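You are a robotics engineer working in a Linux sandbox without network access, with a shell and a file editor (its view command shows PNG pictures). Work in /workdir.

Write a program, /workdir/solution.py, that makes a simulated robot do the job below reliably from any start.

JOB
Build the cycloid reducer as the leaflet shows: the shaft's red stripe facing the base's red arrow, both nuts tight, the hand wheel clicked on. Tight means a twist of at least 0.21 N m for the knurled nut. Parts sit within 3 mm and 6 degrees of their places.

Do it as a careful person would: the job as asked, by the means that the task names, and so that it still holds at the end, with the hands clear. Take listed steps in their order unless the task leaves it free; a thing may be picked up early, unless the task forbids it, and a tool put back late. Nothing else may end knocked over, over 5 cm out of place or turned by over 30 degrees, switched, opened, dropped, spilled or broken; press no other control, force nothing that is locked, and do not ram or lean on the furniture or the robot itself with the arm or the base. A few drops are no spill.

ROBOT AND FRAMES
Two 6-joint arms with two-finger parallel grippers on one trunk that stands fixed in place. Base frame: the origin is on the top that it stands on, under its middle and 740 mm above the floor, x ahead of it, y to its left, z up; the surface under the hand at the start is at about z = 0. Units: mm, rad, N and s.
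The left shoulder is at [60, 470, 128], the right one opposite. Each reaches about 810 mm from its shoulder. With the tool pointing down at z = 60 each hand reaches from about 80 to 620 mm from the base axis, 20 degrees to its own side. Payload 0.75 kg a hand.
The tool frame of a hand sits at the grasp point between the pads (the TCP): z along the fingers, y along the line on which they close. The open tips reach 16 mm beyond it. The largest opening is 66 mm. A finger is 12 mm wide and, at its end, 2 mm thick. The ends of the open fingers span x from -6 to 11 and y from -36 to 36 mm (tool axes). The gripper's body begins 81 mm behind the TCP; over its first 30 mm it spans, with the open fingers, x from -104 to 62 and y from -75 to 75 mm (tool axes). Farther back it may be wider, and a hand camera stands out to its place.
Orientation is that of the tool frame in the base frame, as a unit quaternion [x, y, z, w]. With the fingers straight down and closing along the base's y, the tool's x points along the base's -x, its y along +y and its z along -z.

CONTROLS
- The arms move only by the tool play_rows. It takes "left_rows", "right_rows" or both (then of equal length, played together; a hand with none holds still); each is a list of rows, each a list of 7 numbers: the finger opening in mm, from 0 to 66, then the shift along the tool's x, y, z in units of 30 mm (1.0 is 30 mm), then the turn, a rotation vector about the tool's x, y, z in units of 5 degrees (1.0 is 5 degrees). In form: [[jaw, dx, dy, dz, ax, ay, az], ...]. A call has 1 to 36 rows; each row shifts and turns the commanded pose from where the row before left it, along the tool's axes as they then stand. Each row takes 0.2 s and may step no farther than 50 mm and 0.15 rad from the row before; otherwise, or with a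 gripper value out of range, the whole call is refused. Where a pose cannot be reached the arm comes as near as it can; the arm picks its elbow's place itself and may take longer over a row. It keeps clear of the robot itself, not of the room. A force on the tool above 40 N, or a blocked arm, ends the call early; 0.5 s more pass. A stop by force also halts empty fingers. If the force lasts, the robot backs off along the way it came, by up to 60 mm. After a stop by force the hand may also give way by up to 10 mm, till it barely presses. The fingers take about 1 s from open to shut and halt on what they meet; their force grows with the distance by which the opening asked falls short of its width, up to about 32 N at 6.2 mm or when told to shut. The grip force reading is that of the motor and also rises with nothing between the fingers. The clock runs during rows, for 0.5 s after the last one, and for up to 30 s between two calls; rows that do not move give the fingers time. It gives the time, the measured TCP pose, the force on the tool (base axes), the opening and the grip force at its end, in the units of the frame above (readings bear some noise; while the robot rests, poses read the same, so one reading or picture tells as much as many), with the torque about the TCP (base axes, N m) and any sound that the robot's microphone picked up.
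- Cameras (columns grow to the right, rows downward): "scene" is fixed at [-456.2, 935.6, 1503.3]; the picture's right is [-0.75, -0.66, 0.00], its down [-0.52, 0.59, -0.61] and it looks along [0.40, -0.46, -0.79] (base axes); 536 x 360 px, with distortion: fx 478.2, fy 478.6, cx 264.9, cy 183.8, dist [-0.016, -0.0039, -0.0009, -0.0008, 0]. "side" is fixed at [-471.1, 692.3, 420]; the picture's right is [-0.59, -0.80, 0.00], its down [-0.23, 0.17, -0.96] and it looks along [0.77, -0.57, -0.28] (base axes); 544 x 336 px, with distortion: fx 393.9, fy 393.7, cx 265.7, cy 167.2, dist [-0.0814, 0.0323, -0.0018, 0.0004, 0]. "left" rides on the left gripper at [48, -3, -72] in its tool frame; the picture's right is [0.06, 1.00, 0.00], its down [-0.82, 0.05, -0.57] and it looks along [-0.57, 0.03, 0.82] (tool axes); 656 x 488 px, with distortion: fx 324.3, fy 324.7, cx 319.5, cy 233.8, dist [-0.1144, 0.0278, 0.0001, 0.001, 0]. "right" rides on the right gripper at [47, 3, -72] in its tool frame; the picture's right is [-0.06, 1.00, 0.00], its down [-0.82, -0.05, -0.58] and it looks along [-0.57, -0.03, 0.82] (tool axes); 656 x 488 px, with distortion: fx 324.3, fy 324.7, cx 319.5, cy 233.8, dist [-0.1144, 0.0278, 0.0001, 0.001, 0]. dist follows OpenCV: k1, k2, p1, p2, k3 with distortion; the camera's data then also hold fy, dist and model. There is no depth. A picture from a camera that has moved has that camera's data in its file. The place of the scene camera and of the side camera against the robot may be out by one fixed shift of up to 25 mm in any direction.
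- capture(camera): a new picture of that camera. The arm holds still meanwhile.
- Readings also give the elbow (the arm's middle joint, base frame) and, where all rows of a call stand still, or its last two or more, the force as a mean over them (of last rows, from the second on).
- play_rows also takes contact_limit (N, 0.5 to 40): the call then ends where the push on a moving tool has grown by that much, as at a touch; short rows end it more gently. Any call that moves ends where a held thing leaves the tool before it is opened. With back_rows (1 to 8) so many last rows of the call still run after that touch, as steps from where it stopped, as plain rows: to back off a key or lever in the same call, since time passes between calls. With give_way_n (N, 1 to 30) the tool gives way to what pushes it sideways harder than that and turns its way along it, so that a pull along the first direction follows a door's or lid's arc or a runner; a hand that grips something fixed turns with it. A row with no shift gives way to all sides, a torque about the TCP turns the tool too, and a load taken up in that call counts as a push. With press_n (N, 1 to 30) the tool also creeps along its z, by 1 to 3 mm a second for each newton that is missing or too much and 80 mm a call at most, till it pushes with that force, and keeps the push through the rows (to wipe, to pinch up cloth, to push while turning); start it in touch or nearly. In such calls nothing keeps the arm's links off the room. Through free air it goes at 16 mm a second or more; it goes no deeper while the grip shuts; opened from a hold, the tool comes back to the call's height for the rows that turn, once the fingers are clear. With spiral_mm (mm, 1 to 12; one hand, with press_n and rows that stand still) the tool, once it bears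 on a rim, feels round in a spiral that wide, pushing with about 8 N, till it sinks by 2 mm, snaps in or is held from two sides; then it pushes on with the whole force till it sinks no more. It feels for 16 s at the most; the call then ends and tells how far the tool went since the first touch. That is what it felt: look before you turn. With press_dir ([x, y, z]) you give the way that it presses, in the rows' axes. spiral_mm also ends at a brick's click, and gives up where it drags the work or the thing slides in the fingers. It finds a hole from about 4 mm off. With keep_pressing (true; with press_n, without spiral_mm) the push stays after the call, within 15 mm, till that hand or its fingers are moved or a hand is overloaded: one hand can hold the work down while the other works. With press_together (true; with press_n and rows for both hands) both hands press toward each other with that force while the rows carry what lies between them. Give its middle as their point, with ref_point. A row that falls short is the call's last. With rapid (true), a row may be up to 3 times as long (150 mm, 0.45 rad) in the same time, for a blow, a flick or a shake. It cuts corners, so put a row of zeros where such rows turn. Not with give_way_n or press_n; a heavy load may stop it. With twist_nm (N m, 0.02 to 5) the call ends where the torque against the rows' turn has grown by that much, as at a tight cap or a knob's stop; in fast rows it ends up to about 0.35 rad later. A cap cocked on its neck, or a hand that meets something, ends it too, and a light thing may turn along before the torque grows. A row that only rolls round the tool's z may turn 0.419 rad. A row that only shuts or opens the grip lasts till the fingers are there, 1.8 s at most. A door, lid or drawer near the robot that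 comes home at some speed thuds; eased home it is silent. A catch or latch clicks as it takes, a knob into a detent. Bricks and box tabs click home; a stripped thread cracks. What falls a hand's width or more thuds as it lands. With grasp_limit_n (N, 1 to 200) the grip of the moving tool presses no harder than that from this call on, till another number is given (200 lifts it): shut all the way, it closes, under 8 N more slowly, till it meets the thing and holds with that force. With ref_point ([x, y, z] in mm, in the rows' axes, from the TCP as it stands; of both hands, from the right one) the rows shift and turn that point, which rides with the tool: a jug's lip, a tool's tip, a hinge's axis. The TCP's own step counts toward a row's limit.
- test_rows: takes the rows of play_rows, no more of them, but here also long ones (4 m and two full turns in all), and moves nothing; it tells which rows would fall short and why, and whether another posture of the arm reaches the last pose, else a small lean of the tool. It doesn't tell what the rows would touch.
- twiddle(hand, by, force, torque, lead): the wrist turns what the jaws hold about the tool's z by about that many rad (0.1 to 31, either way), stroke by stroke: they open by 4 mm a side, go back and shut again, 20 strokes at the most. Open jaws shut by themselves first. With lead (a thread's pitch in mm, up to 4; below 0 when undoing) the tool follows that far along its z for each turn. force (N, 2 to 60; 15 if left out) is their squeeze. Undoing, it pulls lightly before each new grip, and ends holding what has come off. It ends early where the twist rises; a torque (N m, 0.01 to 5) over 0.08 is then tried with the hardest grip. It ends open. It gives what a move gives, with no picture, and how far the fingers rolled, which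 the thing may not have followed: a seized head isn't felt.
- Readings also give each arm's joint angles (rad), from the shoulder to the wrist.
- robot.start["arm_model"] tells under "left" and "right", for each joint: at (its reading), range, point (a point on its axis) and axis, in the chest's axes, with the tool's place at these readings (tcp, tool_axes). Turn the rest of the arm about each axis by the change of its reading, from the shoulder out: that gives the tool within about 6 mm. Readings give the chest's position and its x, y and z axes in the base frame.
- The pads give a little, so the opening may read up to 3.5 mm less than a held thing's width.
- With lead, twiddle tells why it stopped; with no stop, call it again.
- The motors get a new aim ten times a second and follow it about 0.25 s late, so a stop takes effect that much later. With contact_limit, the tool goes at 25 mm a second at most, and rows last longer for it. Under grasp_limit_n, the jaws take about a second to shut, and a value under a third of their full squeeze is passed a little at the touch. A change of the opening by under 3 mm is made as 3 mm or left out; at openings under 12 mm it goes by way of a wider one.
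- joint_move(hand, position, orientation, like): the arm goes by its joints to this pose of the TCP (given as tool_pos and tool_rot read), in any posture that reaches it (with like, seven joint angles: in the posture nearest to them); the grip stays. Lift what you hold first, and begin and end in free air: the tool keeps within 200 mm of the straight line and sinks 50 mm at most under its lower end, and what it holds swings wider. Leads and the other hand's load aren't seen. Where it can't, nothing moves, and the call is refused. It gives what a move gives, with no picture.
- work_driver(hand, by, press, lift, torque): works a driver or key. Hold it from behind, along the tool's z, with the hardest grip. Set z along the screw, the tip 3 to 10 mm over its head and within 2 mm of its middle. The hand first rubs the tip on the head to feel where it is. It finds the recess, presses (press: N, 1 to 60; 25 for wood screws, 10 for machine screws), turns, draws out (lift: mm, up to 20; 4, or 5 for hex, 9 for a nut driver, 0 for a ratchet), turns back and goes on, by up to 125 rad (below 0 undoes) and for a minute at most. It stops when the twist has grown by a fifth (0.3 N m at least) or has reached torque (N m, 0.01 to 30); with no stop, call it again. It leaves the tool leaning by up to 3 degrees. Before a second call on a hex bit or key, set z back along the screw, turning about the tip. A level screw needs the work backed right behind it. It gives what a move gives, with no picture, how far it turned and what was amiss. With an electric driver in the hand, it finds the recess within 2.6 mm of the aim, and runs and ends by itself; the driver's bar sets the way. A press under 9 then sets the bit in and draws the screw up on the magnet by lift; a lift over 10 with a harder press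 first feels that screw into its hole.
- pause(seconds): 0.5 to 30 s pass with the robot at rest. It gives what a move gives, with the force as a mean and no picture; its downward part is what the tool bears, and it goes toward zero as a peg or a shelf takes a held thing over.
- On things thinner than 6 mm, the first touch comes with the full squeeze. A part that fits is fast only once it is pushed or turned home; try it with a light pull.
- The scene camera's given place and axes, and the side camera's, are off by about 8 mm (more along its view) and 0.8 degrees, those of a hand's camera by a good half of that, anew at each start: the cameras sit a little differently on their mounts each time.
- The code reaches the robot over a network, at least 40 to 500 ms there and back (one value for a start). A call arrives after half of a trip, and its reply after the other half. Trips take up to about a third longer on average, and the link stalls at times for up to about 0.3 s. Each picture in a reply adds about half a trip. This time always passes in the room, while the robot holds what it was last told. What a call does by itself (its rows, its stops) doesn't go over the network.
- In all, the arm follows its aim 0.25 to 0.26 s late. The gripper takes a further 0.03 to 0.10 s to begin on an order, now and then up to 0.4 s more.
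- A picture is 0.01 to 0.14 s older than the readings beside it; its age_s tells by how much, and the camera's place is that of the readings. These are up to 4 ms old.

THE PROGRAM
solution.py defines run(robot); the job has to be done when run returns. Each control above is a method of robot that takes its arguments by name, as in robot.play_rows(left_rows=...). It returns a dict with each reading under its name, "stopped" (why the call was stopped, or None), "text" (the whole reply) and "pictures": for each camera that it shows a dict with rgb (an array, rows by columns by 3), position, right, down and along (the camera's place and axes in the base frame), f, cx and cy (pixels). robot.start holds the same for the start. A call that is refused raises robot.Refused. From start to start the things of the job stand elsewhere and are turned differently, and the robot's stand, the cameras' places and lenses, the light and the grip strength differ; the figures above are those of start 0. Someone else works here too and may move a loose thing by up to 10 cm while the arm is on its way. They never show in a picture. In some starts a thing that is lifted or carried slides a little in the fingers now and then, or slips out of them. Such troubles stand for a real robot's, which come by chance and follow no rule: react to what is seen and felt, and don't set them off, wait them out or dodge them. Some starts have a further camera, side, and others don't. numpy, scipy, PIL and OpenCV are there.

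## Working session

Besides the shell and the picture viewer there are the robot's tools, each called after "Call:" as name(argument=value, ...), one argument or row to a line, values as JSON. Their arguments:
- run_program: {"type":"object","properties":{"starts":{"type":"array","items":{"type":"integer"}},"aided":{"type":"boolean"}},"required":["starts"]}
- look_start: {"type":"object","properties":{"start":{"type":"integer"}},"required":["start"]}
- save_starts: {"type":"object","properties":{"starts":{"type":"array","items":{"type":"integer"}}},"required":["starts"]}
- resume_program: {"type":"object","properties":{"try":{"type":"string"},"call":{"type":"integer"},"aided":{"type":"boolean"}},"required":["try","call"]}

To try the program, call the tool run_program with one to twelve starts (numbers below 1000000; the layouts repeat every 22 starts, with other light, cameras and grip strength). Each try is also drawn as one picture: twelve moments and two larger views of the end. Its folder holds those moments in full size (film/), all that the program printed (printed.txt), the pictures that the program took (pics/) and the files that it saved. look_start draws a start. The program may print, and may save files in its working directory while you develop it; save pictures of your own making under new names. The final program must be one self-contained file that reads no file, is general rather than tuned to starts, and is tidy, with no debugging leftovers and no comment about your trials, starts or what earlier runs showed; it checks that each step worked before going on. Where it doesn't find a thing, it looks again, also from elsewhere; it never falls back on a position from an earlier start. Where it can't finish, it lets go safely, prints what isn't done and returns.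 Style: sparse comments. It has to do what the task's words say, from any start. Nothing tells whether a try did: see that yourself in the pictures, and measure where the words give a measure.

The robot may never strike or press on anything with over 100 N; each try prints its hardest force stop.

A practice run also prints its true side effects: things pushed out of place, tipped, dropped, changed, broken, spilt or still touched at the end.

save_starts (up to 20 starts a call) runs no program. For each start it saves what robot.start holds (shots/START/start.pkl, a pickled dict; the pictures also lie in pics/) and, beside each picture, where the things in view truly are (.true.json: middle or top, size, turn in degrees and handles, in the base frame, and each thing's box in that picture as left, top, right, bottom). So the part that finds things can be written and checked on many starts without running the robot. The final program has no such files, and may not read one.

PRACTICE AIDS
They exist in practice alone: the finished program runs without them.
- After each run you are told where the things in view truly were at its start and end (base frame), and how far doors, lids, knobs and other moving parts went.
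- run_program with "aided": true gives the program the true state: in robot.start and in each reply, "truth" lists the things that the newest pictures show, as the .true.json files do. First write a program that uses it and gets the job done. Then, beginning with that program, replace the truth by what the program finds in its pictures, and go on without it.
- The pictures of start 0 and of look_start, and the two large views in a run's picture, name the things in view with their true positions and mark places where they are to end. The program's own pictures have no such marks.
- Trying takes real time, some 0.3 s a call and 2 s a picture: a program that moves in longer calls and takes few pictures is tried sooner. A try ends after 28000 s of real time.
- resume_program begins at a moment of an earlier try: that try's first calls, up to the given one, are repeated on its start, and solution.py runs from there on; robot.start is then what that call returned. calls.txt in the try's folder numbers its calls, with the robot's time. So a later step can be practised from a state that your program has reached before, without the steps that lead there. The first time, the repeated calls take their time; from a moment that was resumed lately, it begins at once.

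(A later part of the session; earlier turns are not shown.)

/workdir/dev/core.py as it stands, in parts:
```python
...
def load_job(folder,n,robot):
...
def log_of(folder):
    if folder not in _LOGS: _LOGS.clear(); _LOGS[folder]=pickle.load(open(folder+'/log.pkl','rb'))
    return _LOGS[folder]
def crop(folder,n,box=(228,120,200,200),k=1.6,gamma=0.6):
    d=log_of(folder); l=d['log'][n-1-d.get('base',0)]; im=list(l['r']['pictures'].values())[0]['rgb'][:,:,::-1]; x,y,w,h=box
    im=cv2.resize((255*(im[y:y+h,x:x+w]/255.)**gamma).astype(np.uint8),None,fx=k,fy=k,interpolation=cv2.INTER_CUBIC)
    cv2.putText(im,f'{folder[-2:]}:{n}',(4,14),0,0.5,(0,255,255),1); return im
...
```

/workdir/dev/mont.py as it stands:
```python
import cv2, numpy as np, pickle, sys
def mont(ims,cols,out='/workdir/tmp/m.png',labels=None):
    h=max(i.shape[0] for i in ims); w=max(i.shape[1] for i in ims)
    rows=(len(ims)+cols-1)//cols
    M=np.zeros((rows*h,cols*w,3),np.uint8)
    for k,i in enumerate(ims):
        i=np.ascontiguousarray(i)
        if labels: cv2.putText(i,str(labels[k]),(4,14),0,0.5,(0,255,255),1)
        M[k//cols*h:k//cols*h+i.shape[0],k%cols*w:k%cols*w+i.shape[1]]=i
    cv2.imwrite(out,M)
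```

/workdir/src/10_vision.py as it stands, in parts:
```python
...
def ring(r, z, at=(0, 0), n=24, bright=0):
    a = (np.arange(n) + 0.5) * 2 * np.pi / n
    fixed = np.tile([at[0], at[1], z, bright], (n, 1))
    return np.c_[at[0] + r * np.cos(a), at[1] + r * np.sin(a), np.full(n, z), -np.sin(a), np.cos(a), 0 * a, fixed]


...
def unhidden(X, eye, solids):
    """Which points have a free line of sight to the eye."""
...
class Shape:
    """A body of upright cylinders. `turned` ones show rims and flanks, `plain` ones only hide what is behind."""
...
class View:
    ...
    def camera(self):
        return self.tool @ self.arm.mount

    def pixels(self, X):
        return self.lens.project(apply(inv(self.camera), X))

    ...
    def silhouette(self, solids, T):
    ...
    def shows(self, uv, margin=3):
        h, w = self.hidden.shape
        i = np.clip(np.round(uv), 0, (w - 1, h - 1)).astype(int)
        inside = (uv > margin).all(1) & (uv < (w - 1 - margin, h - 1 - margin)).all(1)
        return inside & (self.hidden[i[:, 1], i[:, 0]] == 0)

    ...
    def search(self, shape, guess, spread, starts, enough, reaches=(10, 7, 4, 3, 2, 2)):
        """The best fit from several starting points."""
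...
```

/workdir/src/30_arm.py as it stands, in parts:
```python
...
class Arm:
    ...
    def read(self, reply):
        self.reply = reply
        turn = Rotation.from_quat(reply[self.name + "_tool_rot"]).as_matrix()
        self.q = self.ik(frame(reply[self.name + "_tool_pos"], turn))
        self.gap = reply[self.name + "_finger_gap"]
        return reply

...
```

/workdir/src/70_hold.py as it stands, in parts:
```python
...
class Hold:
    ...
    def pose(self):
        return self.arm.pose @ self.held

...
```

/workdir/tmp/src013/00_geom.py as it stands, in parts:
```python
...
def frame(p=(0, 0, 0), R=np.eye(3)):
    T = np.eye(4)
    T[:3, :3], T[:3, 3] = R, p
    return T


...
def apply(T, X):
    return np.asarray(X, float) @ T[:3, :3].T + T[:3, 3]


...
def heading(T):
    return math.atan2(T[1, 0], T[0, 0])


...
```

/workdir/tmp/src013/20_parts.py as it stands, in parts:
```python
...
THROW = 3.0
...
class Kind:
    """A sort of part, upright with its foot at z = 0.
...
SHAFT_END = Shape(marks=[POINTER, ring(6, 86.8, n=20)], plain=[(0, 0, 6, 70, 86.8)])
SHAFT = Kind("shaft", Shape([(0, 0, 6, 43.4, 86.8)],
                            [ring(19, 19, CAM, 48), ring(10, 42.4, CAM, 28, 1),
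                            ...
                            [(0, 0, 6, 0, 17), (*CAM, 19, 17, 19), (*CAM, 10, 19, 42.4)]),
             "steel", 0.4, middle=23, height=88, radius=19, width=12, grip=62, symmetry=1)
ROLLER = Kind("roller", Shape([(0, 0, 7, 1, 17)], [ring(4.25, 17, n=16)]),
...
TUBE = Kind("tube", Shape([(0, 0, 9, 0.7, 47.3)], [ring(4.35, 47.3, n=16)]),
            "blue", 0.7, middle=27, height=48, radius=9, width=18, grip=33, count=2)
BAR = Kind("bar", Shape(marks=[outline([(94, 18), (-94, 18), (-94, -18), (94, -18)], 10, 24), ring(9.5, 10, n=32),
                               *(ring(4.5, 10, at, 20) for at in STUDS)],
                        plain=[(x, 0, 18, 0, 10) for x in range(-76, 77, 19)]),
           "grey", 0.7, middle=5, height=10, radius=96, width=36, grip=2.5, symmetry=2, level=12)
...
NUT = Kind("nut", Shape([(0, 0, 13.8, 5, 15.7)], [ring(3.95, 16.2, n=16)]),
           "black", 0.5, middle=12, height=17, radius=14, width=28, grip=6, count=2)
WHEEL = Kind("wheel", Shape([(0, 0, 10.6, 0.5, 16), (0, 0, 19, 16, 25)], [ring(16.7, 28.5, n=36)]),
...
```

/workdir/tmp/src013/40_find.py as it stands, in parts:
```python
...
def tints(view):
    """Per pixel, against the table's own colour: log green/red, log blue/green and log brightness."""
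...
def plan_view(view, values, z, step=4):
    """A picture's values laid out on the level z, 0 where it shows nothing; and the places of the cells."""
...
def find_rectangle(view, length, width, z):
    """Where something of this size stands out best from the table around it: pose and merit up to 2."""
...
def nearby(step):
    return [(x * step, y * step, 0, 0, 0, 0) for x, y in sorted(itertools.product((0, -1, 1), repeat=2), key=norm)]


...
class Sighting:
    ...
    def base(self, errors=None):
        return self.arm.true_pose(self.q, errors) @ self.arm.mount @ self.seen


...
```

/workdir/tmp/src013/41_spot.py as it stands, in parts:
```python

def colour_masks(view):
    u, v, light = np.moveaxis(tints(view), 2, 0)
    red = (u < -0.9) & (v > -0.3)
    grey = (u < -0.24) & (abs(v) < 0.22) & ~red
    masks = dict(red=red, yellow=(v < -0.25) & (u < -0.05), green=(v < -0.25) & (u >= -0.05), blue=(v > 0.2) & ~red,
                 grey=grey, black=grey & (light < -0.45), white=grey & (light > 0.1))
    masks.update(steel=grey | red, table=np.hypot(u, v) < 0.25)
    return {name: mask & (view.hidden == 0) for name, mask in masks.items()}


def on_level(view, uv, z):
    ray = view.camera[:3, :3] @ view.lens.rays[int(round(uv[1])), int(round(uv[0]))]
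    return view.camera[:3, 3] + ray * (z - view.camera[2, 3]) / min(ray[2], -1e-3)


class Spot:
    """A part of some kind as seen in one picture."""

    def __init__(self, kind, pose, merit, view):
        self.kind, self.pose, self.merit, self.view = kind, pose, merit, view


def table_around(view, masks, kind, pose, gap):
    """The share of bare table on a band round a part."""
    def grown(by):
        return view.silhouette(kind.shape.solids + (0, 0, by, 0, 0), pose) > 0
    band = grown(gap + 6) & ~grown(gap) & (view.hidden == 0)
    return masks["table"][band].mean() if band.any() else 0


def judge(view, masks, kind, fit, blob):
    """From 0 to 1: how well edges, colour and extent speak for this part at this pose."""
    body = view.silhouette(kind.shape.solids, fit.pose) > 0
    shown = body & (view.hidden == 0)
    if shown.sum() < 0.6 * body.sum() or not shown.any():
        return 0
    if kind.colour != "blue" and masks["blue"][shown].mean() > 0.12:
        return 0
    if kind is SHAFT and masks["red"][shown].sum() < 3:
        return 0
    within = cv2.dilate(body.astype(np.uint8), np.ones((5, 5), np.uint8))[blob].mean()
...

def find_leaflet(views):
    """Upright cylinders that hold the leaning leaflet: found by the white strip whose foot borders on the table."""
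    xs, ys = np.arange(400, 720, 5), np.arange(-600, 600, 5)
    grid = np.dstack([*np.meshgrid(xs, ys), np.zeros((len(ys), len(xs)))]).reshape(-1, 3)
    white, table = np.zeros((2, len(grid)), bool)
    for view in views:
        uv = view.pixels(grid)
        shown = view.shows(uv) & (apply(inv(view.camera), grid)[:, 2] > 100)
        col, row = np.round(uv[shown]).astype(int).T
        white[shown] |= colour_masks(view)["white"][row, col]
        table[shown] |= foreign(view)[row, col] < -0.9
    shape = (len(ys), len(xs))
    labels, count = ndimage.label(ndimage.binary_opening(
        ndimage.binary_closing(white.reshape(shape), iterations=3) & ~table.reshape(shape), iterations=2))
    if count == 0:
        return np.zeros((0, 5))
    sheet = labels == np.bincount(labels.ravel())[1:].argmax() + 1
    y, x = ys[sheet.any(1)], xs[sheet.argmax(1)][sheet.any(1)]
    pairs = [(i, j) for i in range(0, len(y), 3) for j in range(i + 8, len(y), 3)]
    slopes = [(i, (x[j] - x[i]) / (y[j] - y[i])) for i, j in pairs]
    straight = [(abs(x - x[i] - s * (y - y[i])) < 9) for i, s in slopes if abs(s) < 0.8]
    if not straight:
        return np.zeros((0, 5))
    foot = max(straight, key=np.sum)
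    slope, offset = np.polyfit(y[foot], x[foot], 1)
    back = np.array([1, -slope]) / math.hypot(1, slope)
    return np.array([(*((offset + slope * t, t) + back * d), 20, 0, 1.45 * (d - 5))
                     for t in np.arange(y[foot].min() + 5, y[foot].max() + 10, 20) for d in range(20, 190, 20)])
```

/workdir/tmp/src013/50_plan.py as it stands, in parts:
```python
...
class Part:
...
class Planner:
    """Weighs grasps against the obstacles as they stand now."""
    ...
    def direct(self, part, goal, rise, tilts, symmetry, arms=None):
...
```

View /workdir/tmp/m.png

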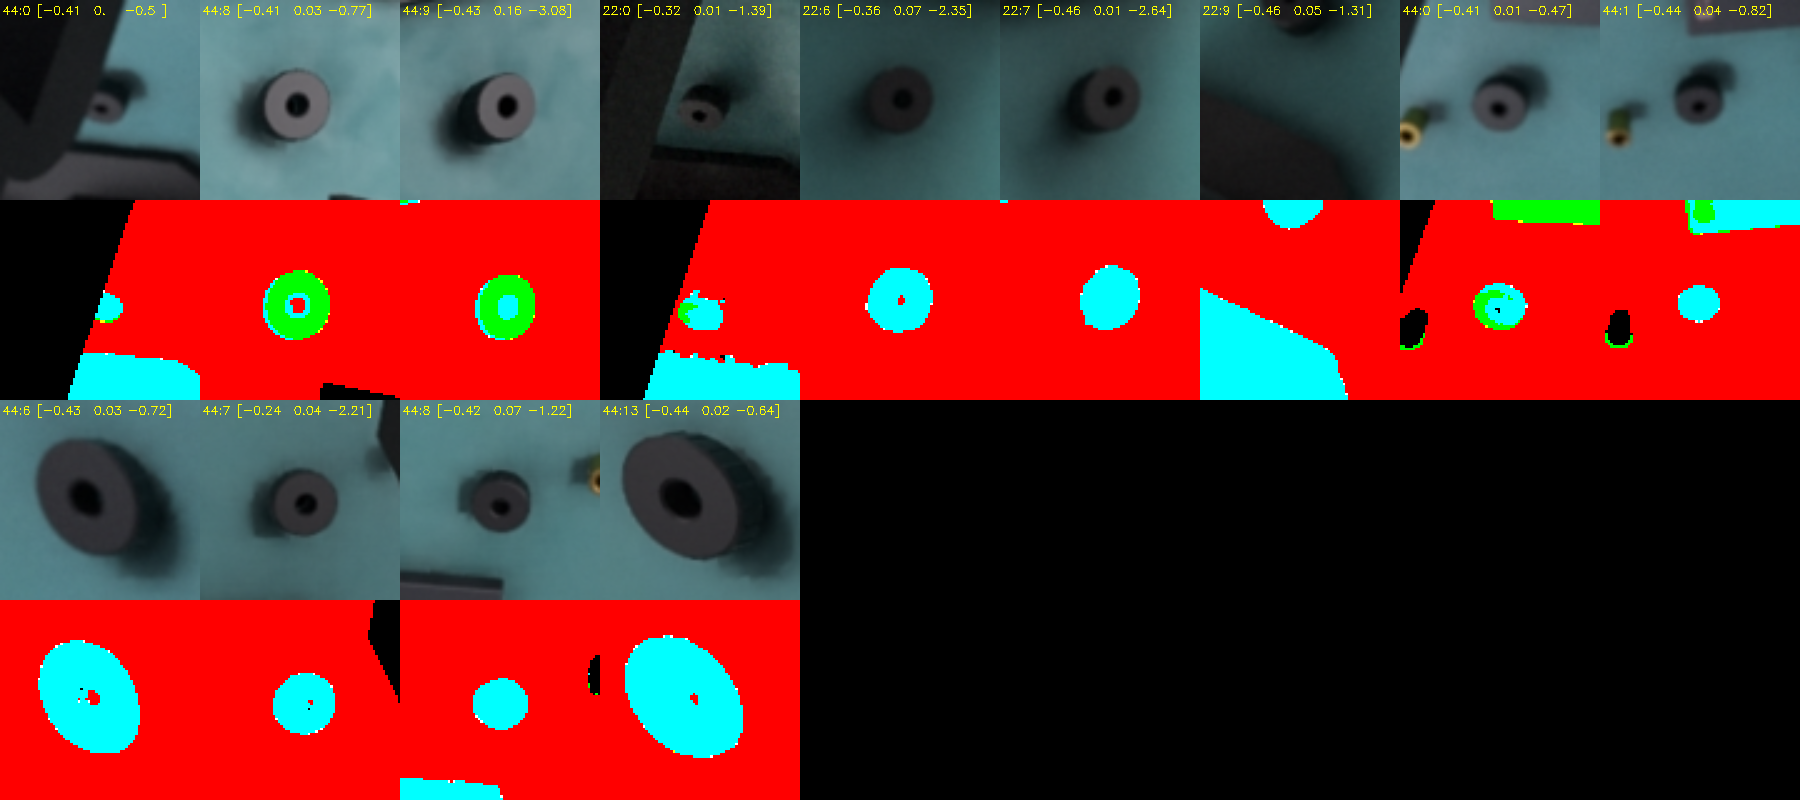

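View /workdir/tmp/m2.png

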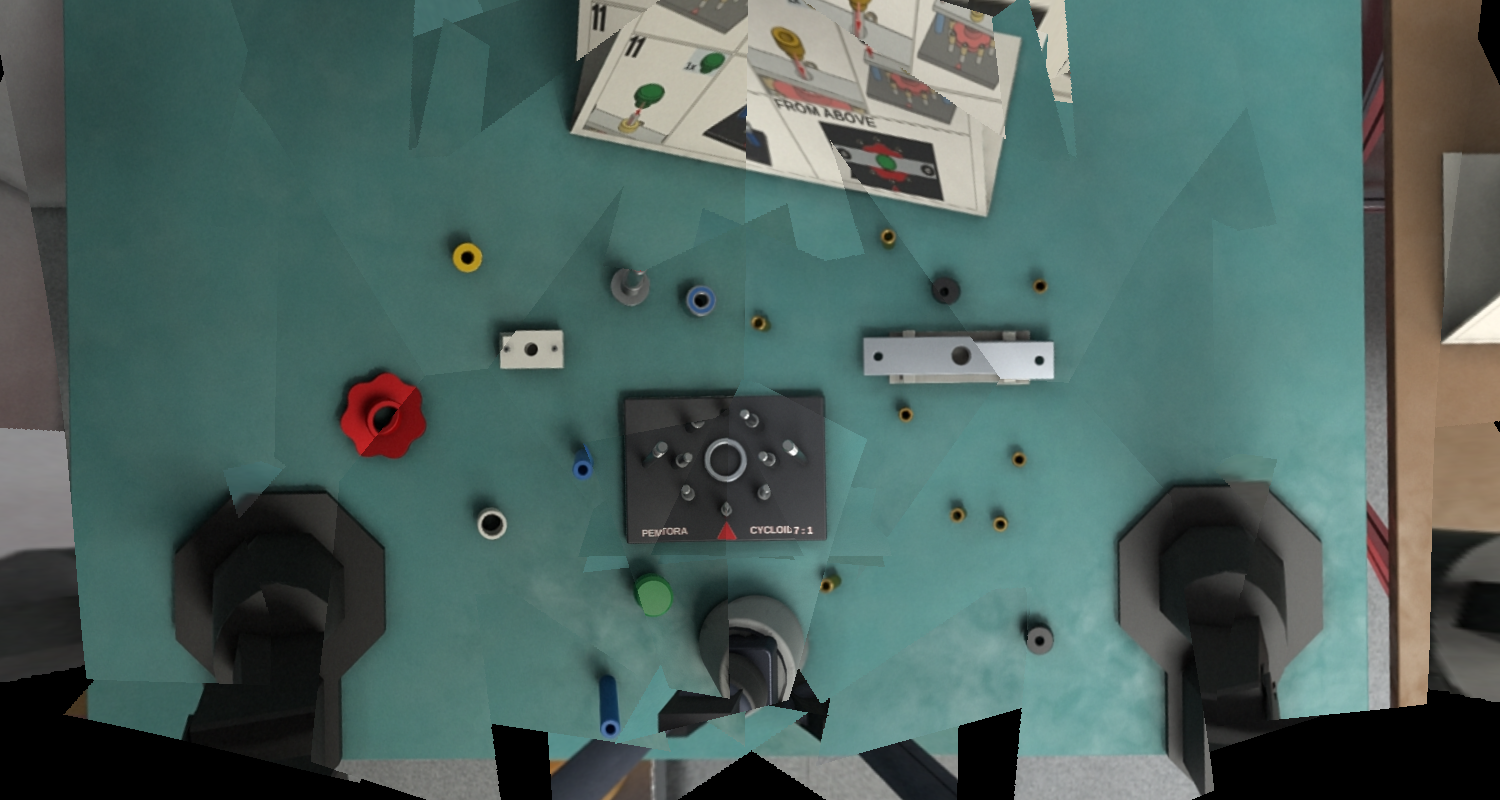

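```bash
cd /workdir; cp -r src tmp/src015; python3 - <<'E'
import re
p='/workdir/src/41_spot.py'; s=open(p).read()
leaf=s[s.index('def find_leaflet'):]
new='''
def colour_masks(view):
    u, v, light = np.moveaxis(tints(view), 2, 0)
    red = (u < -0.9) & (v > -0.3)
    grey = (u < -0.24) & (abs(v) < 0.22) & ~red
    masks = dict(red=red, yellow=(v < -0.25) & (u < -0.05), green=(v < -0.25) & (u >= -0.05), blue=(v > 0.2) & ~red,
                 grey=grey, dark=grey & (light < 0.25), white=grey & (light > 0.1), steel=grey | red, table=np.hypot(u, v) < 0.25)
    return {name: mask & (view.hidden == 0) for name, mask in masks.items()}


def seeds(view, mask, kind):
    """Places where a patch of a part's colour and size lies."""
    if kind is BAR:
        middle, merit = find_rectangle(view, 188, 40, 20)
        return [middle[:2, 3]] if merit > 0.9 else []
    laid, grid = plan_view(view, mask.astype(np.float32), kind.middle, 2.5)
    size = max(kind.radius, 11 * (kind is TUBE)) / 2.5
    merit = cv2.GaussianBlur(laid, (0, 0), 0.7 * size) - cv2.GaussianBlur(laid, (0, 0), 1.5 * size)
    return grid[(merit == ndimage.maximum_filter(merit, int(size) * 2 + 1)) & (merit > 0.22 * kind.share)][:, :2]


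def table_around(view, masks, kind, pose, gap):
    """The share of bare table on a band round a part."""
    def grown(by):
        return view.silhouette(kind.shape.solids + (0, 0, by, 0, 0), pose) > 0
    band = grown(gap + 5) & ~grown(gap) & (view.hidden == 0)
    return masks["table"][band].mean() if band.any() else 0


def redness(view, pose):
    """From 0 to 1: how red the picture is where a shaft at this pose shows its marks."""
    marks = SHAFT_MARKS[unhidden(SHAFT_MARKS, apply(inv(pose), view.camera[:3, 3]), SHAFT.shape.solids)]
    uv = view.pixels(apply(pose, marks))
    col, row = np.round(uv[view.shows(uv)]).astype(int).T
    return (np.clip((-tints(view)[row, col, 0] - 0.45) / 0.3, 0, 1).sum() + 0.3) / (len(col) + 1)


def fit_upright(view, kind, guess):
    """A part's fit near a place, whichever way it is turned."""
    reach = float(np.clip(1500 / norm(guess[:3, 3] - view.camera[:3, 3]), 4, 10))
    spread, reaches = (6, 6, 1, 0, 0, 10 if kind.symmetry else 0), (reach, 4, 3, 2, 2)
    if kind is SHAFT:
        cam = view.search(SHAFT_CAM, guess, (6, 6, 1, 0, 0, 0), nearby(4), 0.8, reaches).pose
        fits = [view.fit(kind.shape, cam @ frame(R=rz(a)) @ frame((0, THROW, 0)), (2, 2, 1, 0, 0, 8), (3, 2, 2)) for a in YAWS]
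        return max(fits, key=lambda f: f.score + 0.5 * redness(view, f.pose))
    if kind.symmetry:
        turns = np.radians(np.arange(0, 360 / kind.symmetry, 10.3))
        guess = max((view.fit(kind.shape, guess @ frame(R=rz(a)), spread, reaches[:4]) for a in turns), key=lambda f: f.score).pose
    return view.search(kind.shape, guess, spread, nearby(min(4, kind.radius / 3)), 0.8, reaches)


def judge(view, masks, kind, fit):
    """From 0 to 1: how well edges, colour and surroundings speak for this part at this pose."""
    body = view.silhouette(kind.shape.solids, fit.pose) > 0
    shown = body & (view.hidden == 0)
    in_sight = view.shows(view.pixels(apply(fit.pose, kind.shape.fixed[:, :3]))).mean()
    if in_sight < 0.6 or not shown.any() or (kind.colour != "blue" and masks["blue"][shown].mean() > 0.12):
        return 0
    merit = fit.score * min(1, masks[kind.colour][shown].mean() / kind.share) * min(1, in_sight / 0.85)
    if kind is SHAFT:
        merit *= min(1, 0.5 + redness(view, fit.pose))
    return merit * min(1, table_around(view, masks, kind, fit.pose, 8 if kind is BAR else 2) / 0.6)


def spot_parts(view, kinds, expected=None):
    """The upright parts of these kinds that a picture shows on the table; with `expected`, only those at that place."""
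    masks, spots = colour_masks(view), []
    for kind in kinds:
        places = list(seeds(view, masks[kind.colour], kind))
        if expected is not None:
            places = [at for at in places if norm(at - expected) < 20] + [expected]
        for at in places:
            guess = frame((*at, kind.level))
            way = guess[:3, 3] - view.camera[:3, 3]
            if norm(way) > 580 or norm(way[:2]) > -1.4 * way[2] or table_around(view, masks, kind, guess, 8) < 0.3:
                continue
            fit = fit_upright(view, kind, guess)
            spots.append(Part(kind, fit.pose, judge(view, masks, kind, fit)))
    return [spot for spot in spots if spot.merit > 0.3]


'''
open(p,'w').write(new+leaf)
p='/workdir/src/20_parts.py'; s=open(p).read()
s=s.replace('''SHAFT = Kind("shaft"''','''SHAFT_CAM = Shape(marks=[ring(19, 19, n=48), ring(10, 42.4, n=28, bright=1)], plain=[(0, 0, 10, 19, 42.4), (0, 0, 6, 43, 88)])
SHAFT_MARKS = np.array([(0, -18, 19.1), (1.5, -15.5, 19.1), (-1.5, -15.5, 19.1), (0, -16.5, 19.1), (0, 1, 88), (0, -1.5, 88),
                        (0, -6.1, 55), (0, -6.1, 65), (0, -6.1, 75)])
SHAFT = Kind("shaft"''').replace('"black", 0.5','"dark", 0.5').replace('"steel", 0.4, middle=23','"steel", 0.4, middle=21')
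open(p,'w').write(s)
E
python3 dev/evfind.py
```

```text
23 44s lack [] 
    shaft[147  33][0.7, 0.66, 0.47] turn 10 roller[ 176 -631][0.97] 
    *stand[349  59]6:1.0 *nut[ 258 -498]2:0.96 *guide[433 -33]3:0.93 *wheel[103 150]4:0.88 *nut[ 188 -459]1:0.85 bush[203 -32]1:0.67 nut[142 319]4:0.6 nut[142  34]3:0.58 bush[149  24]2:0.52 stand[ 338 -302]1:0.49 nut[ 263 -110]4:0.47 nut[353  92]1:0.45 tube[166 216]5:0.96 bush[344  85]5:0.41 nut[433 -98]2:0.4 bar[562 180]1:0.4 bush[340  43]3:0.38 stand[ 563 -224]2:0.38 bush[493 145]1:0.36 nut[-26  19]1:0.36 roller[430 -15]1:0.36 roller[427 -46]1:0.36 bearing[255 236]1:0.35 tube[251 220]4:0.92 bearing[249 264]1:0.35 tube[202 -47]1:0.35 nut[ -36 -114]1:0.34 nut[ 342 -285]1:0.32 roller[445 -26]1:0.31 nut[ 324 -293]1:0.31 bearing[252 219]1:0.3 bearing[153 258]1:0.3 bush[ 567 -235]1:0.3
22 47s lack [] 
    shaft[ 56 114][0.89, 0.84, 0.48] turn -2 
    *stand[351 260]6:1.0 *nut[185 -81]4:0.96 *nut[  60 -319]2:0.94 *wheel[203 249]6:0.87 *roller[  74 -178]3:0.77 nut[125 277]3:0.77 bush[185 -74]1:0.59 tube[ 89 184]3:0.96 bar[474 162]1:0.48 nut[ 49 103]2:0.47 bush[134 252]1:0.46 tube[321 383]2:0.45 nut[ 59 118]2:0.44 roller[154 239]2:0.41 bush[345 275]3:0.4 bar[193  55]1:0.38 nut[182 158]2:0.38 bush[352 218]1:0.38 bar[300  75]1:0.37 roller[150 204]1:0.36 bar[544 235]1:0.36 nut[310  59]1:0.35 nut[355 299]1:0.35 nut[308 164]1:0.35 bush[340 243]2:0.33 bush[466 225]2:0.33 bush[ 326 -229]1:0.33 stand[478 202]1:0.31 nut[193 -20]2:0.31 bearing[404 588]1:0.31 nut[535 237]1:0.31 nut[326 -99]1:0.31 bearing[ 65 218]1:0.3
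26 43s lack [] 
    shaft[440 145][0.81, 0.78, 0.77, 0.63] turn -0 roller[ 498 -436][0.88] disc[ 39 231][0.83] 
    *stand[351  61]4:1.0 *nut[ 424 -284]5:0.97 *nut[ 230 -499]2:0.9 *guide[191  28]4:0.9 *wheel[282 175]4:0.89 nut[393 -98]5:0.77 nut[441 140]5:0.56 tube[276  88]5:0.97 stand[ 338 -299]1:0.49 bush[341  45]2:0.47 stand[ 335 -425]1:0.46 bush[ 387 -125]2:0.46 tube[285 244]6:0.96 nut[164 -84]3:0.45 nut[339 -89]3:0.42 bar[251 -85]1:0.41 stand[ 529 -262]1:0.39 bar[ 252 -200]1:0.36 bush[348  81]3:0.35 nut[357  85]1:0.35 nut[ 333 -207]1:0.34 bearing[282 287]1:0.34 bush[353  33]2:0.37 nut[ 324 -290]1:0.33 bearing[269 134]2:0.33 roller[187  39]2:0.32 bush[ 347 -295]1:0.32 nut[-33 105]1:0.32 roller[199  19]2:0.32 nut[460 107]1:0.32 nut[345  32]1:0.32 nut[ 342 -281]1:0.32 bearing[292 257]1:0.31 nut[ -38 -111]1:0.3
25 50s lack [] 
    shaft[135 175][0.76, 0.76, 0.7, 0.69] turn 1 roller[ 190 -444][0.81] bush[-9 90][0.95] 
    *nut[ 188 -172]4:1.0 *stand[293 217]5:1.0 *nut[ 28 -80]3:0.97 *guide[ 66 122]2:0.9 *wheel[433 467]2:0.81 nut[-10  90]2:0.65 bush[ 77 318]1:0.58 bush[125 175]4:0.57 nut[134 172]4:0.55 stand[ 289 -144]1:0.52 bush[114 150]1:0.47 roller[ 74 129]2:0.45 bush[289 233]2:0.44 nut[350   0]3:0.43 tube[281 294]1:0.43 nut[178 -55]3:0.39 stand[521 140]1:0.39 bush[289 185]2:0.38 roller[ 74 113]1:0.38 nut[298 250]1:0.37 bar[266 -13]1:0.36 bar[ 498 -249]1:0.35 nut[ 313 -262]1:0.34 bearing[283 309]1:0.32 bush[104 170]1:0.32 roller[ 59 111]1:0.32 bearing[ 109 -105]1:0.31 bush[ 426 -247]1:0.31 nut[ 290 -123]1:0.3 bush[480 144]1:0.3
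27 43s lack [] 
    shaft[372 168][0.78, 0.71, 0.6] turn 0 
    *nut[ 328 -546]2:0.94 *stand[350 112]4:0.92 *nut[ 198 -364]4:0.9 *guide[360  -4]4:0.88 *wheel[256 299]4:0.83 nut[251  66]6:0.62 stand[349  92]1:0.54 bush[256  50]6:0.94 nut[379 166]4:0.48 tube[398 -93]2:0.64 nut[ 295 -160]2:0.44 bush[340 128]2:0.41 stand[ 498 -153]1:0.4 nut[283  13]4:0.4 bar[283 -62]2:0.4 stand[348 137]1:0.37 bar[281 -78]2:0.37 bush[ 341 -232]1:0.36 roller[359 -18]2:0.36 bush[367 169]1:0.35 bush[343  78]1:0.35 bearing[404 -98]2:0.32 roller[362   8]2:0.32 nut[348 149]1:0.32 bush[ 176 -156]1:0.32 bearing[403 -69]2:0.32 nut[-37 110]1:0.32 tube[ 66 302]1:0.32 bush[355  94]1:0.32 stand[ 182 -143]1:0.31 stand[575 220]1:0.31
31 40s lack [] 
    shaft[300 312][0.78, 0.78, 0.72] turn -1 MISS disc[410 446][0.89] MISS tube[205 342][0.95, 0.94, 0.92] 
    *stand[356 258]5:1.0 *nut[ 217 -229]4:0.99 *tube[211 328]4:0.97 *nut[ 443 -288]5:0.97 *guide[420 219]6:0.93 *disc[418 431]2:0.9 *wheel[199 565]1:0.74 nut[153 -68]3:0.74 bush[ 76 310]1:0.7 shaft[309 298]4:0.78 nut[310 301]5:0.54 bush[154 -84]3:0.92 bush[305 300]3:0.53 tube[133 218]4:0.96 bush[352 278]3:0.4 nut[221 184]2:0.38 nut[ -31 -112]1:0.38 stand[540 218]1:0.38 nut[210   6]4:0.38 nut[353 288]1:0.37 bar[218  96]1:0.37 roller[413 241]2:0.36 stand[345 245]2:0.84 bush[347 240]3:0.35 bush[214  59]1:0.35 bar[327  87]1:0.35 nut[341 173]2:0.35 roller[413 226]2:0.35 nut[359 224]1:0.34 bearing[116 249]1:0.34 nut[-23  21]1:0.31
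32 34s lack [] 
    shaft[267 283][0.77, 0.77, 0.68, 0.68] turn -0 
    *stand[344 265]6:1.0 *nut[ 419 -276]5:0.96 *nut[  77 -175]4:0.94 *wheel[177 409]4:0.9 *guide[474 403]2:0.79 bush[155 304]1:0.62 nut[287 448]3:0.58 nut[260 288]6:0.55 bush[262 278]3:0.54 stand[334 -97]1:0.54 tube[153 302]1:0.43 nut[210 161]3:0.42 bar[231  79]1:0.41 stand[493 160]1:0.4 stand[476 155]1:0.39 stand[ 486 -220]2:0.39 bush[334 281]2:0.38 roller[487 402]1:0.37 roller[461 395]1:0.34 nut[241  -9]3:0.34 bush[ 322 -102]1:0.34 bar[336  96]1:0.34 bar[335 214]1:0.33 stand[484 131]1:0.32 nut[ 97 558]1:0.32 bush[351 283]1:0.31 nut[339 290]1:0.31 nut[328 183]1:0.31 bush[482 157]1:0.31 nut[-31  23]1:0.31 bush[335 223]1:0.3
36 32s lack [] 
    shaft[ -8 330][0.7] turn -6 
    *stand[350 262]6:1.0 *nut[ 252 -152]5:0.98 *nut[401  -8]4:0.96 *wheel[192 316]4:0.88 *guide[219 404]3:0.75 nut[105 331]3:0.61 bush[ -8 334]2:0.47 nut[ 342 -242]1:0.45 bush[344 281]3:0.4 nut[193 224]2:0.4 nut[-28  18]1:0.39 bar[234  77]1:0.39 bar[528 154]1:0.38 bush[340 245]2:0.37 nut[ -8 333]3:0.37 nut[94 70]2:0.34 bar[146 148]1:0.34 nut[317 -99]1:0.33 nut[195   6]1:0.32 bush[350 219]1:0.31 stand[ 508 -168]1:0.31 bush[ 499 -167]1:0.31 nut[355 286]1:0.3 roller[223 413]1:0.3
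42 28s lack [] 
    shaft[409 -35][0.75, 0.74, 0.72, 0.68] turn -3 roller[ 175 -478][0.81] 
    *stand[352  67]5:1.0 *nut[ 433 -252]6:0.99 *nut[ 367 -530]2:0.97 *wheel[137 116]4:0.91 *guide[137 311]4:0.84 nut[444  36]3:0.56 nut[416 -28]4:0.54 bush[438  10]2:0.51 nut[349  93]2:0.47 tube[459 107]2:0.65 bush[342  49]1:0.45 bush[548 143]1:0.44 bush[346  86]6:0.43 nut[ 216 -173]2:0.4 bush[407 -31]2:0.39 nut[535 126]1:0.38 bush[537 134]1:0.38 bar[227 -92]2:0.38 roller[148 315]2:0.36 nut[562 149]1:0.36 nut[231   5]1:0.36 bar[333 -82]1:0.34 bush[356  44]1:0.34 nut[ 349 -278]1:0.33 nut[-37 111]1:0.33 bush[ 509 -167]1:0.32 nut[ -30 -110]1:0.32 nut[ 333 -183]1:0.31 bush[ 513 -257]1:0.31 bearing[158 -25]2:0.31 nut[354  36]2:0.31
39 29s lack [] 
    shaft[425 265][0.81, 0.8, 0.78, 0.77] turn -15 
    *stand[349  63]6:1.0 *nut[ 203 -268]5:0.97 *nut[ 235 -383]4:0.96 *wheel[267 348]4:0.84 *guide[116 281]2:0.82 nut[516 156]4:0.73 nut[417 260]6:0.52 stand[ 342 -298]1:0.5 bush[339  47]3:0.44 tube[153 175]1:0.44 bar[ 333 -117]2:0.42 tube[99 85]2:0.93 bush[348  86]4:0.41 stand[ 341 -420]1:0.4 roller[126 285]1:0.39 nut[ 216 -207]2:0.39 bush[496 142]2:0.38 nut[232 -31]2:0.36 nut[337  88]1:0.36 nut[ -3 -76]1:0.36 nut[357  96]1:0.36 bar[ 231 -125]1:0.36 bush[ 351 -276]1:0.35 tube[147 149]3:0.97 bearing[100  89]1:0.33 bearing[146 159]1:0.32 nut[ 343 -282]2:0.31 nut[ 342 -121]1:0.31 shaft[319 193]1:0.31 stand[ 534 -104]1:0.31 nut[501 148]1:0.31 nut[ 339 -216]1:0.31
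49 38s lack [] 
    shaft[372 168][0.76, 0.71, 0.59] turn -1 tube[448 413][0.97] 
    *stand[349 111]5:1.0 *nut[ 198 -363]4:0.96 *nut[ 329 -548]2:0.93 *wheel[255 296]4:0.88 *guide[360  -5]8:0.87 nut[252  60]9:0.61 stand[ 336 -249]1:0.55 nut[379 166]4:0.5 stand[348  91]1:0.47 bush[367 163]1:0.46 bar[175 -78]1:0.42 tube[415 -80]2:0.42 bush[243  49]2:0.48 nut[371 154]3:0.45 bush[337  92]3:0.4 nut[283  13]5:0.39 nut[-28  25]1:0.38 stand[ 333 -383]1:0.38 roller[349 -11]3:0.38 bar[281 -72]1:0.37 bush[352  91]5:0.37 bush[343 127]3:0.37 nut[337  89]1:0.37 roller[383   0]2:0.36 bush[ 488 -140]1:0.36 nut[ 291 -159]1:0.35 nut[ 174 -167]1:0.35 tube[384 -78]3:0.95 nut[ 21 -35]1:0.34 stand[547 140]1:0.33 bush[495 -79]1:0.32 bearing[434 -85]1:0.32 nut[ 479 -148]1:0.32 roller[366   5]1:0.31 nut[ -44 -109]1:0.31
44 41s lack [] 
    shaft[ 56 114][0.67, 0.62, 0.51, 0.51] turn -2 
    *stand[352 264]8:1.0 *roller[  76 -175]3:0.98 *nut[187 -77]6:0.97 *nut[  63 -316]2:0.92 *wheel[204 250]8:0.85 nut[127 282]4:0.63 nut[ 60 121]5:0.58 bush[ 51 113]3:0.55 bar[195  58]1:0.42 bar[193  75]1:0.41 roller[150 238]3:0.41 bush[356 283]4:0.4 stand[339 -94]1:0.4 nut[179 164]1:0.39 tube[317 390]2:0.38 nut[191 -15]4:0.37 nut[-27  27]2:0.36 roller[153 224]2:0.36 nut[342 -86]1:0.35 nut[ -31 -104]1:0.34 bar[538 240]1:0.34 nut[ 345 -240]1:0.34 stand[ 320 -154]1:0.34 bush[342 248]3:0.33 nut[356 231]1:0.32 nut[358 -91]1:0.32 bush[ 309 -204]1:0.31 bush[128 263]2:0.55 bush[445 217]1:0.3
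52 41s lack [] 
    shaft[360 118][0.91, 0.84, 0.8, 0.76] turn -5 tube[-44 144][0.47] 
    *stand[297 217]5:1.0 *nut[ 356 -196]5:0.96 *guide[390 275]6:0.93 *nut[   8 -289]2:0.92 *wheel[ 59 100]3:0.9 nut[125 257]8:0.77 nut[365 117]10:0.67 stand[547 149]1:0.47 bar[234  32]1:0.42 roller[390 283]3:0.41 bush[ 286 -121]1:0.4 nut[301 235]2:0.4 bush[293 231]4:0.38 bush[131 242]3:0.38 bearing[190 200]1:0.37 bush[293 194]1:0.37 bush[350 133]2:0.37 bearing[171 143]1:0.36 bearing[190 152]1:0.36 nut[ -44 -114]1:0.36 nut[122 -65]1:0.36 nut[-26  13]1:0.35 nut[120 109]2:0.34 tube[190 183]2:0.61 nut[521 161]1:0.33 bush[ 300 -144]1:0.33 stand[526 148]1:0.33 bearing[178 185]1:0.32 bar[ 522 -243]1:0.32 roller[407 280]2:0.33 tube[-30 141]1:0.32 nut[237 -62]1:0.32 nut[ 273 -138]1:0.31 tube[343  57]1:0.31
57 41s lack [] 
    shaft[ 55 212][0.74, 0.71] turn 0 
    *stand[349 265]8:1.0 *nut[170 -92]5:0.97 *nut[239 -90]8:0.94 *guide[418 104]5:0.92 *wheel[276 511]2:0.79 bush[ 57 217]4:0.58 nut[149 277]4:0.56 stand[342 -96]1:0.53 nut[ 53 216]3:0.51 roller[416 114]3:0.44 nut[203  13]3:0.41 nut[-33 104]1:0.4 roller[410  92]2:0.39 nut[224 189]3:0.39 bush[354 283]2:0.38 bearing[434 349]2:0.38 nut[ 346 -238]1:0.37 bush[340 249]3:0.37 stand[553 163]1:0.36 roller[440 107]1:0.35 bush[346 -71]1:0.35 nut[-25  22]1:0.34 bush[339 282]1:0.34 bush[549 217]1:0.33 bush[545 198]1:0.33 bush[533 217]1:0.33 nut[355 -87]1:0.32 tube[267 260]2:0.32 shaft[289 402]1:0.31 nut[354 290]1:0.31 nut[-65 578]1:0.31 stand[547 183]1:0.31 bar[224  95]1:0.31 nut[ 490 -175]1:0.31 stand[ 324 -118]1:0.31 nut[323 -88]1:0.31 bearing[341 469]1:0.3 nut[349 -72]1:0.3 bush[157 264]2:0.41
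61 46s lack [] 
    shaft[425 265][0.76, 0.76, 0.75, 0.7] turn 11 
    *stand[351  68]7:1.0 *nut[ 204 -263]7:0.97 *nut[ 238 -382]6:0.92 *guide[112 285]2:0.89 *wheel[264 350]4:0.83 nut[510 159]5:0.63 nut[ 312 -288]1:0.5 nut[428 273]5:0.49 nut[521 173]4:0.6 stand[ 343 -293]3:0.49 bush[341  51]2:0.46 stand[ 343 -422]1:0.43 nut[348  96]1:0.42 bush[342  82]4:0.42 bush[493 170]3:0.41 bar[ 233 -123]1:0.39 bush[356  81]3:0.4 nut[233 -25]4:0.37 tube[102  86]1:0.36 nut[ 219 -204]2:0.36 bar[ 229 -104]1:0.36 bar[ 336 -122]1:0.36 nut[ -40 -112]1:0.35 tube[151 176]4:0.92 nut[-32 103]1:0.34 tube[145 143]3:0.57 roller[112 275]1:0.31 bush[355  52]2:0.34 roller[117 289]1:0.3
65 46s lack [] 
    shaft[370 168][0.7, 0.69, 0.63, 0.5] turn 0 roller[ 210 -488][0.84] 
    *stand[352  66]7:1.0 *nut[ 195 -273]7:0.97 *nut[ 148 -331]3:0.94 *guide[ 122 -114]4:0.88 *wheel[459 189]6:0.87 bush[ 116 -233]2:0.7 nut[ 115 -237]2:0.64 nut[176 130]5:0.64 nut[369 174]4:0.55 nut[176 149]4:0.59 bush[342  49]3:0.5 tube[278  65]5:0.95 roller[ 125 -125]3:0.49 bar[ 271 -132]2:0.47 tube[250 190]4:0.89 bar[ 272 -117]2:0.44 roller[ 131 -100]2:0.44 tube[248 161]3:0.55 stand[ 340 -313]2:0.41 stand[ 340 -288]1:0.4 nut[218 -56]3:0.4 bush[367 167]2:0.4 bush[357  85]3:0.38 stand[ 338 -425]1:0.38 nut[ 316 -202]3:0.35 bar[514  10]1:0.35 nut[347  36]1:0.33 bearing[244 199]1:0.33 nut[ 349 -286]3:0.33 bearing[290  32]1:0.32 stand[501 -44]1:0.31 bush[ 505 -248]1:0.31 bearing[284  69]1:0.31 bush[342  82]2:0.37 bearing[288  55]1:0.3 nut[355  99]1:0.3
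```

```bash
cd /workdir; grep -n "^\[30[1-6]\]\|^\[35[6-9]\]\|^\[36[0-4]\]" runs/015_start49/notes.txt | cut -c1-140; cat > tmp/a.py <<'E'
exec(open('/workdir/dev/core.py').read())
d=log_of('runs/015_start49')
print({k:v for k,v in d['log'][389]['r'].items() if not k.startswith(('left','right','chest','text'))})
for n in list(range(300,310))+list(range(354,367)):
    l=d['log'][n-1]; r=l['r']
    if 'right_tool_pos' in r: print(n,l['name'],len(l['kw'].get('right_rows',[])),r['time_s'],r['right_tool_pos'],r['right_joint angles'][-1],r['right_wrist_torque'],r['right_force'],r['right_finger_gap'])
mont([crop('runs/015_start49',n,(200,100,250,220),1.8,0.5) for n in (301,306,359,363)],4)
job=load_job('runs/013_start57',421,None)
print(job.base[:2,3],np.degrees(heading(job.base)),[(p.kind.name,p.at.round()) for p in job.loose])
bar=[p for p in job.loose if p.kind is BAR][0]; seat=job.steps[6][0]; P=Planner(job)
for t in TILTS:
    m=P.direct(bar,job.base@seat.pose,seat.top+8-seat.z,[t],2); print(np.degrees(t),m.cost,m.arm and m.arm.name,np.degrees(m.yaw))
E
python3 tmp/a.py
```

```text
234:[301]   held [ 0.21  0.04 -0.31 -0.13 -0.57  0.  ] 0.76 50
235:[301]   base [ 0.09  0.26  0.08  0.03 -0.06  0.23] 0.82 90
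236:[301]   foot [ 0.3  -0.38 73.52] [-1.5, -1.0, -0.2]
237:[303]     settle [ 0.28 -0.24] -0.96 [-0.02  0.09  0.  ]
238:[303]   back [ 0.06  0.   22.29]
239:[305]   stroke True False 2.6 time_s: 721.6 | left_force: [0.1, -0.9, -0.5] | left_wrist_torque: [0.04, 0.0, 0.01] | right_force: [0.9, 
240:[306]   held [-0.25  0.03  0.13 -0.    4.1   0.  ] 0.64 47
241:[306]   base [-0.26  0.46 -0.42  0.15  0.23  0.2 ] 0.75 103
242:[306]   foot [ 1.12 -0.28 73.09] [0.9, 1.9, 1.7]
301:[356]     settle [1.24 0.7 ] -0.3 [0.3  0.02 0.  ]
302:[356]   back [-1.36  0.   23.07]
303:[358]   stroke True True 2.73 time_s: 846.7 | left_force: [-0.7, -0.5, 0.3] | left_wrist_torque: [0.0, -0.03, 0.01] | right_force: [3.6,
304:[359]   held [ 0.97  0.1  -0.02 -0.23 -0.41  0.  ] 0.73 52
305:[359]   base [ 0.1   0.07 -0.06  0.02  0.03 -0.01] 0.73 414
306:[359]   foot [-0.13 -0.01 71.45] [3.6, 12.1, -0.8]
307:[361]     settle [ 1.2  -0.38] -0.62 [ 0.12 -0.1  -0.  ]
308:[361]   back [-0.51  0.   23.68]
309:[362]   stroke True False -2.66 time_s: 852.8 | left_force: [-1.0, 0.6, 0.0] | left_wrist_torque: [-0.02, 0.02, 0.04] | right_force: [1.
310:[363]   held [0.67 0.02 0.51 0.05 3.73 0.  ] 0.67 49
311:[363]   base [-0.63 -0.68 -0.68  0.09  0.02  0.5 ] 0.75 263
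312:[363]   foot [ 0.83 -0.94 73.34] [1.0, -0.9, 0.2]
313:[364]   pause time_s: 854.5 | left_force: [-0.1, -0.6, 0.2] | left_mean force: [0.13, -0.11, 0.01] | left_wrist_torque: [0.01, -0.02, -0
{'stopped': None, 'time_s': 902.0, 'heard': 'snap', 'stops so far': '1, the hardest at 40 N', 'pictures': {}}
300 play_rows 15 705.9 [228.6, -148.2, 94.9] 2.74 [0.11, 0.02, 0.02] [-1.5, -1.0, -0.2] 27.0
302 play_rows 1 707.0 [228.6, -148.1, 95.0] 2.744 [0.34, -0.3, -0.02] [-2.5, -2.7, -3.4] 35.9
303 play_rows 14 710.4 [228.7, -148.8, 95.2] -2.738 [0.25, -0.12, 0.0] [-0.4, -1.9, -3.7] 35.9
304 play_rows 36 718.4 [228.5, -148.8, 94.7] 1.424 [0.07, 0.08, -0.01] [-0.4, -1.8, 0.8] 26.2
305 play_rows 11 721.6 [228.4, -148.6, 94.5] 2.597 [-0.13, -0.06, -0.17] [0.9, 1.9, 1.7] 26.2
307 pause 0 723.8 [228.4, -148.6, 94.5] 2.59 [-0.28, -0.14, -0.12] [0.4, 1.9, 1.2] 26.2
308 joint_move 0 724.6 [228.4, -148.6, 94.5] 2.588 [0.41, -0.1, 0.04] [0.2, -0.7, -0.3] 26.2
309 play_rows 3 726.0 [228.4, -148.6, 94.6] 2.588 [0.34, -0.25, 0.02] [-1.2, -0.4, -3.4] 35.1
355 play_rows 1 832.1 [213.0, 13.2, 95.8] 2.749 [0.4, -0.18, 0.03] [-0.5, -4.0, -4.4] 36.3
356 play_rows 14 835.5 [214.2, 12.5, 96.1] -2.742 [0.07, -0.15, 0.02] [0.6, 3.1, -1.3] 36.3
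357 play_rows 36 843.5 [211.8, 11.7, 95.0] 1.426 [-0.43, 0.21, 0.03] [1.2, 4.9, 0.8] 26.6
358 play_rows 11 846.7 [212.6, 14.2, 95.2] 2.726 [-0.33, 0.26, 0.29] [3.6, 12.1, -0.8] 26.8
360 play_rows 1 847.9 [213.3, 12.2, 95.3] 2.749 [0.36, -0.18, -0.05] [-0.4, 1.0, -2.3] 36.7
361 play_rows 14 851.2 [214.1, 11.6, 95.7] -2.735 [-0.32, 0.19, -0.04] [2.3, 6.8, 1.6] 36.7
362 play_rows 36 852.8 [214.2, 12.7, 96.4] -2.656 [-0.07, -0.06, -0.15] [1.0, -0.9, 0.2] 26.4
364 pause 0 854.5 [214.2, 12.7, 96.4] -2.665 [-0.17, -0.17, -0.08] [0.3, 4.4, -0.2] 26.2
365 joint_move 0 855.3 [214.2, 12.7, 96.4] -2.667 [0.48, -0.21, -0.03] [-3.5, -14.7, -3.0] 26.2
366 play_rows 3 856.7 [213.8, 12.9, 96.5] -2.667 [-0.44, 0.1, -0.03] [2.3, 5.9, 0.9] 35.3
[277.67  94.61] -97.01280464121564 [('stand', array([349., 267.])), ('nut', array([170., -92.])), ('nut', array([240., -90.])), ('bar', array([ 342., -158.])), ('guide', array([418., 107.])), ('wheel', array([277., 512.]))]
0.0 1000.0 None 0.0
10.0 1000.0 None 0.0
-10.0 1000.0 None 0.0
20.0 12.146483603032063 right 90.35643252936663
-20.0 12.504132495512726 right 90.35643252936663
29.999999999999996 14.865518605773637 right 270.35643252936666
-29.999999999999996 15.335340740552361 right 90.35643252936663
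```

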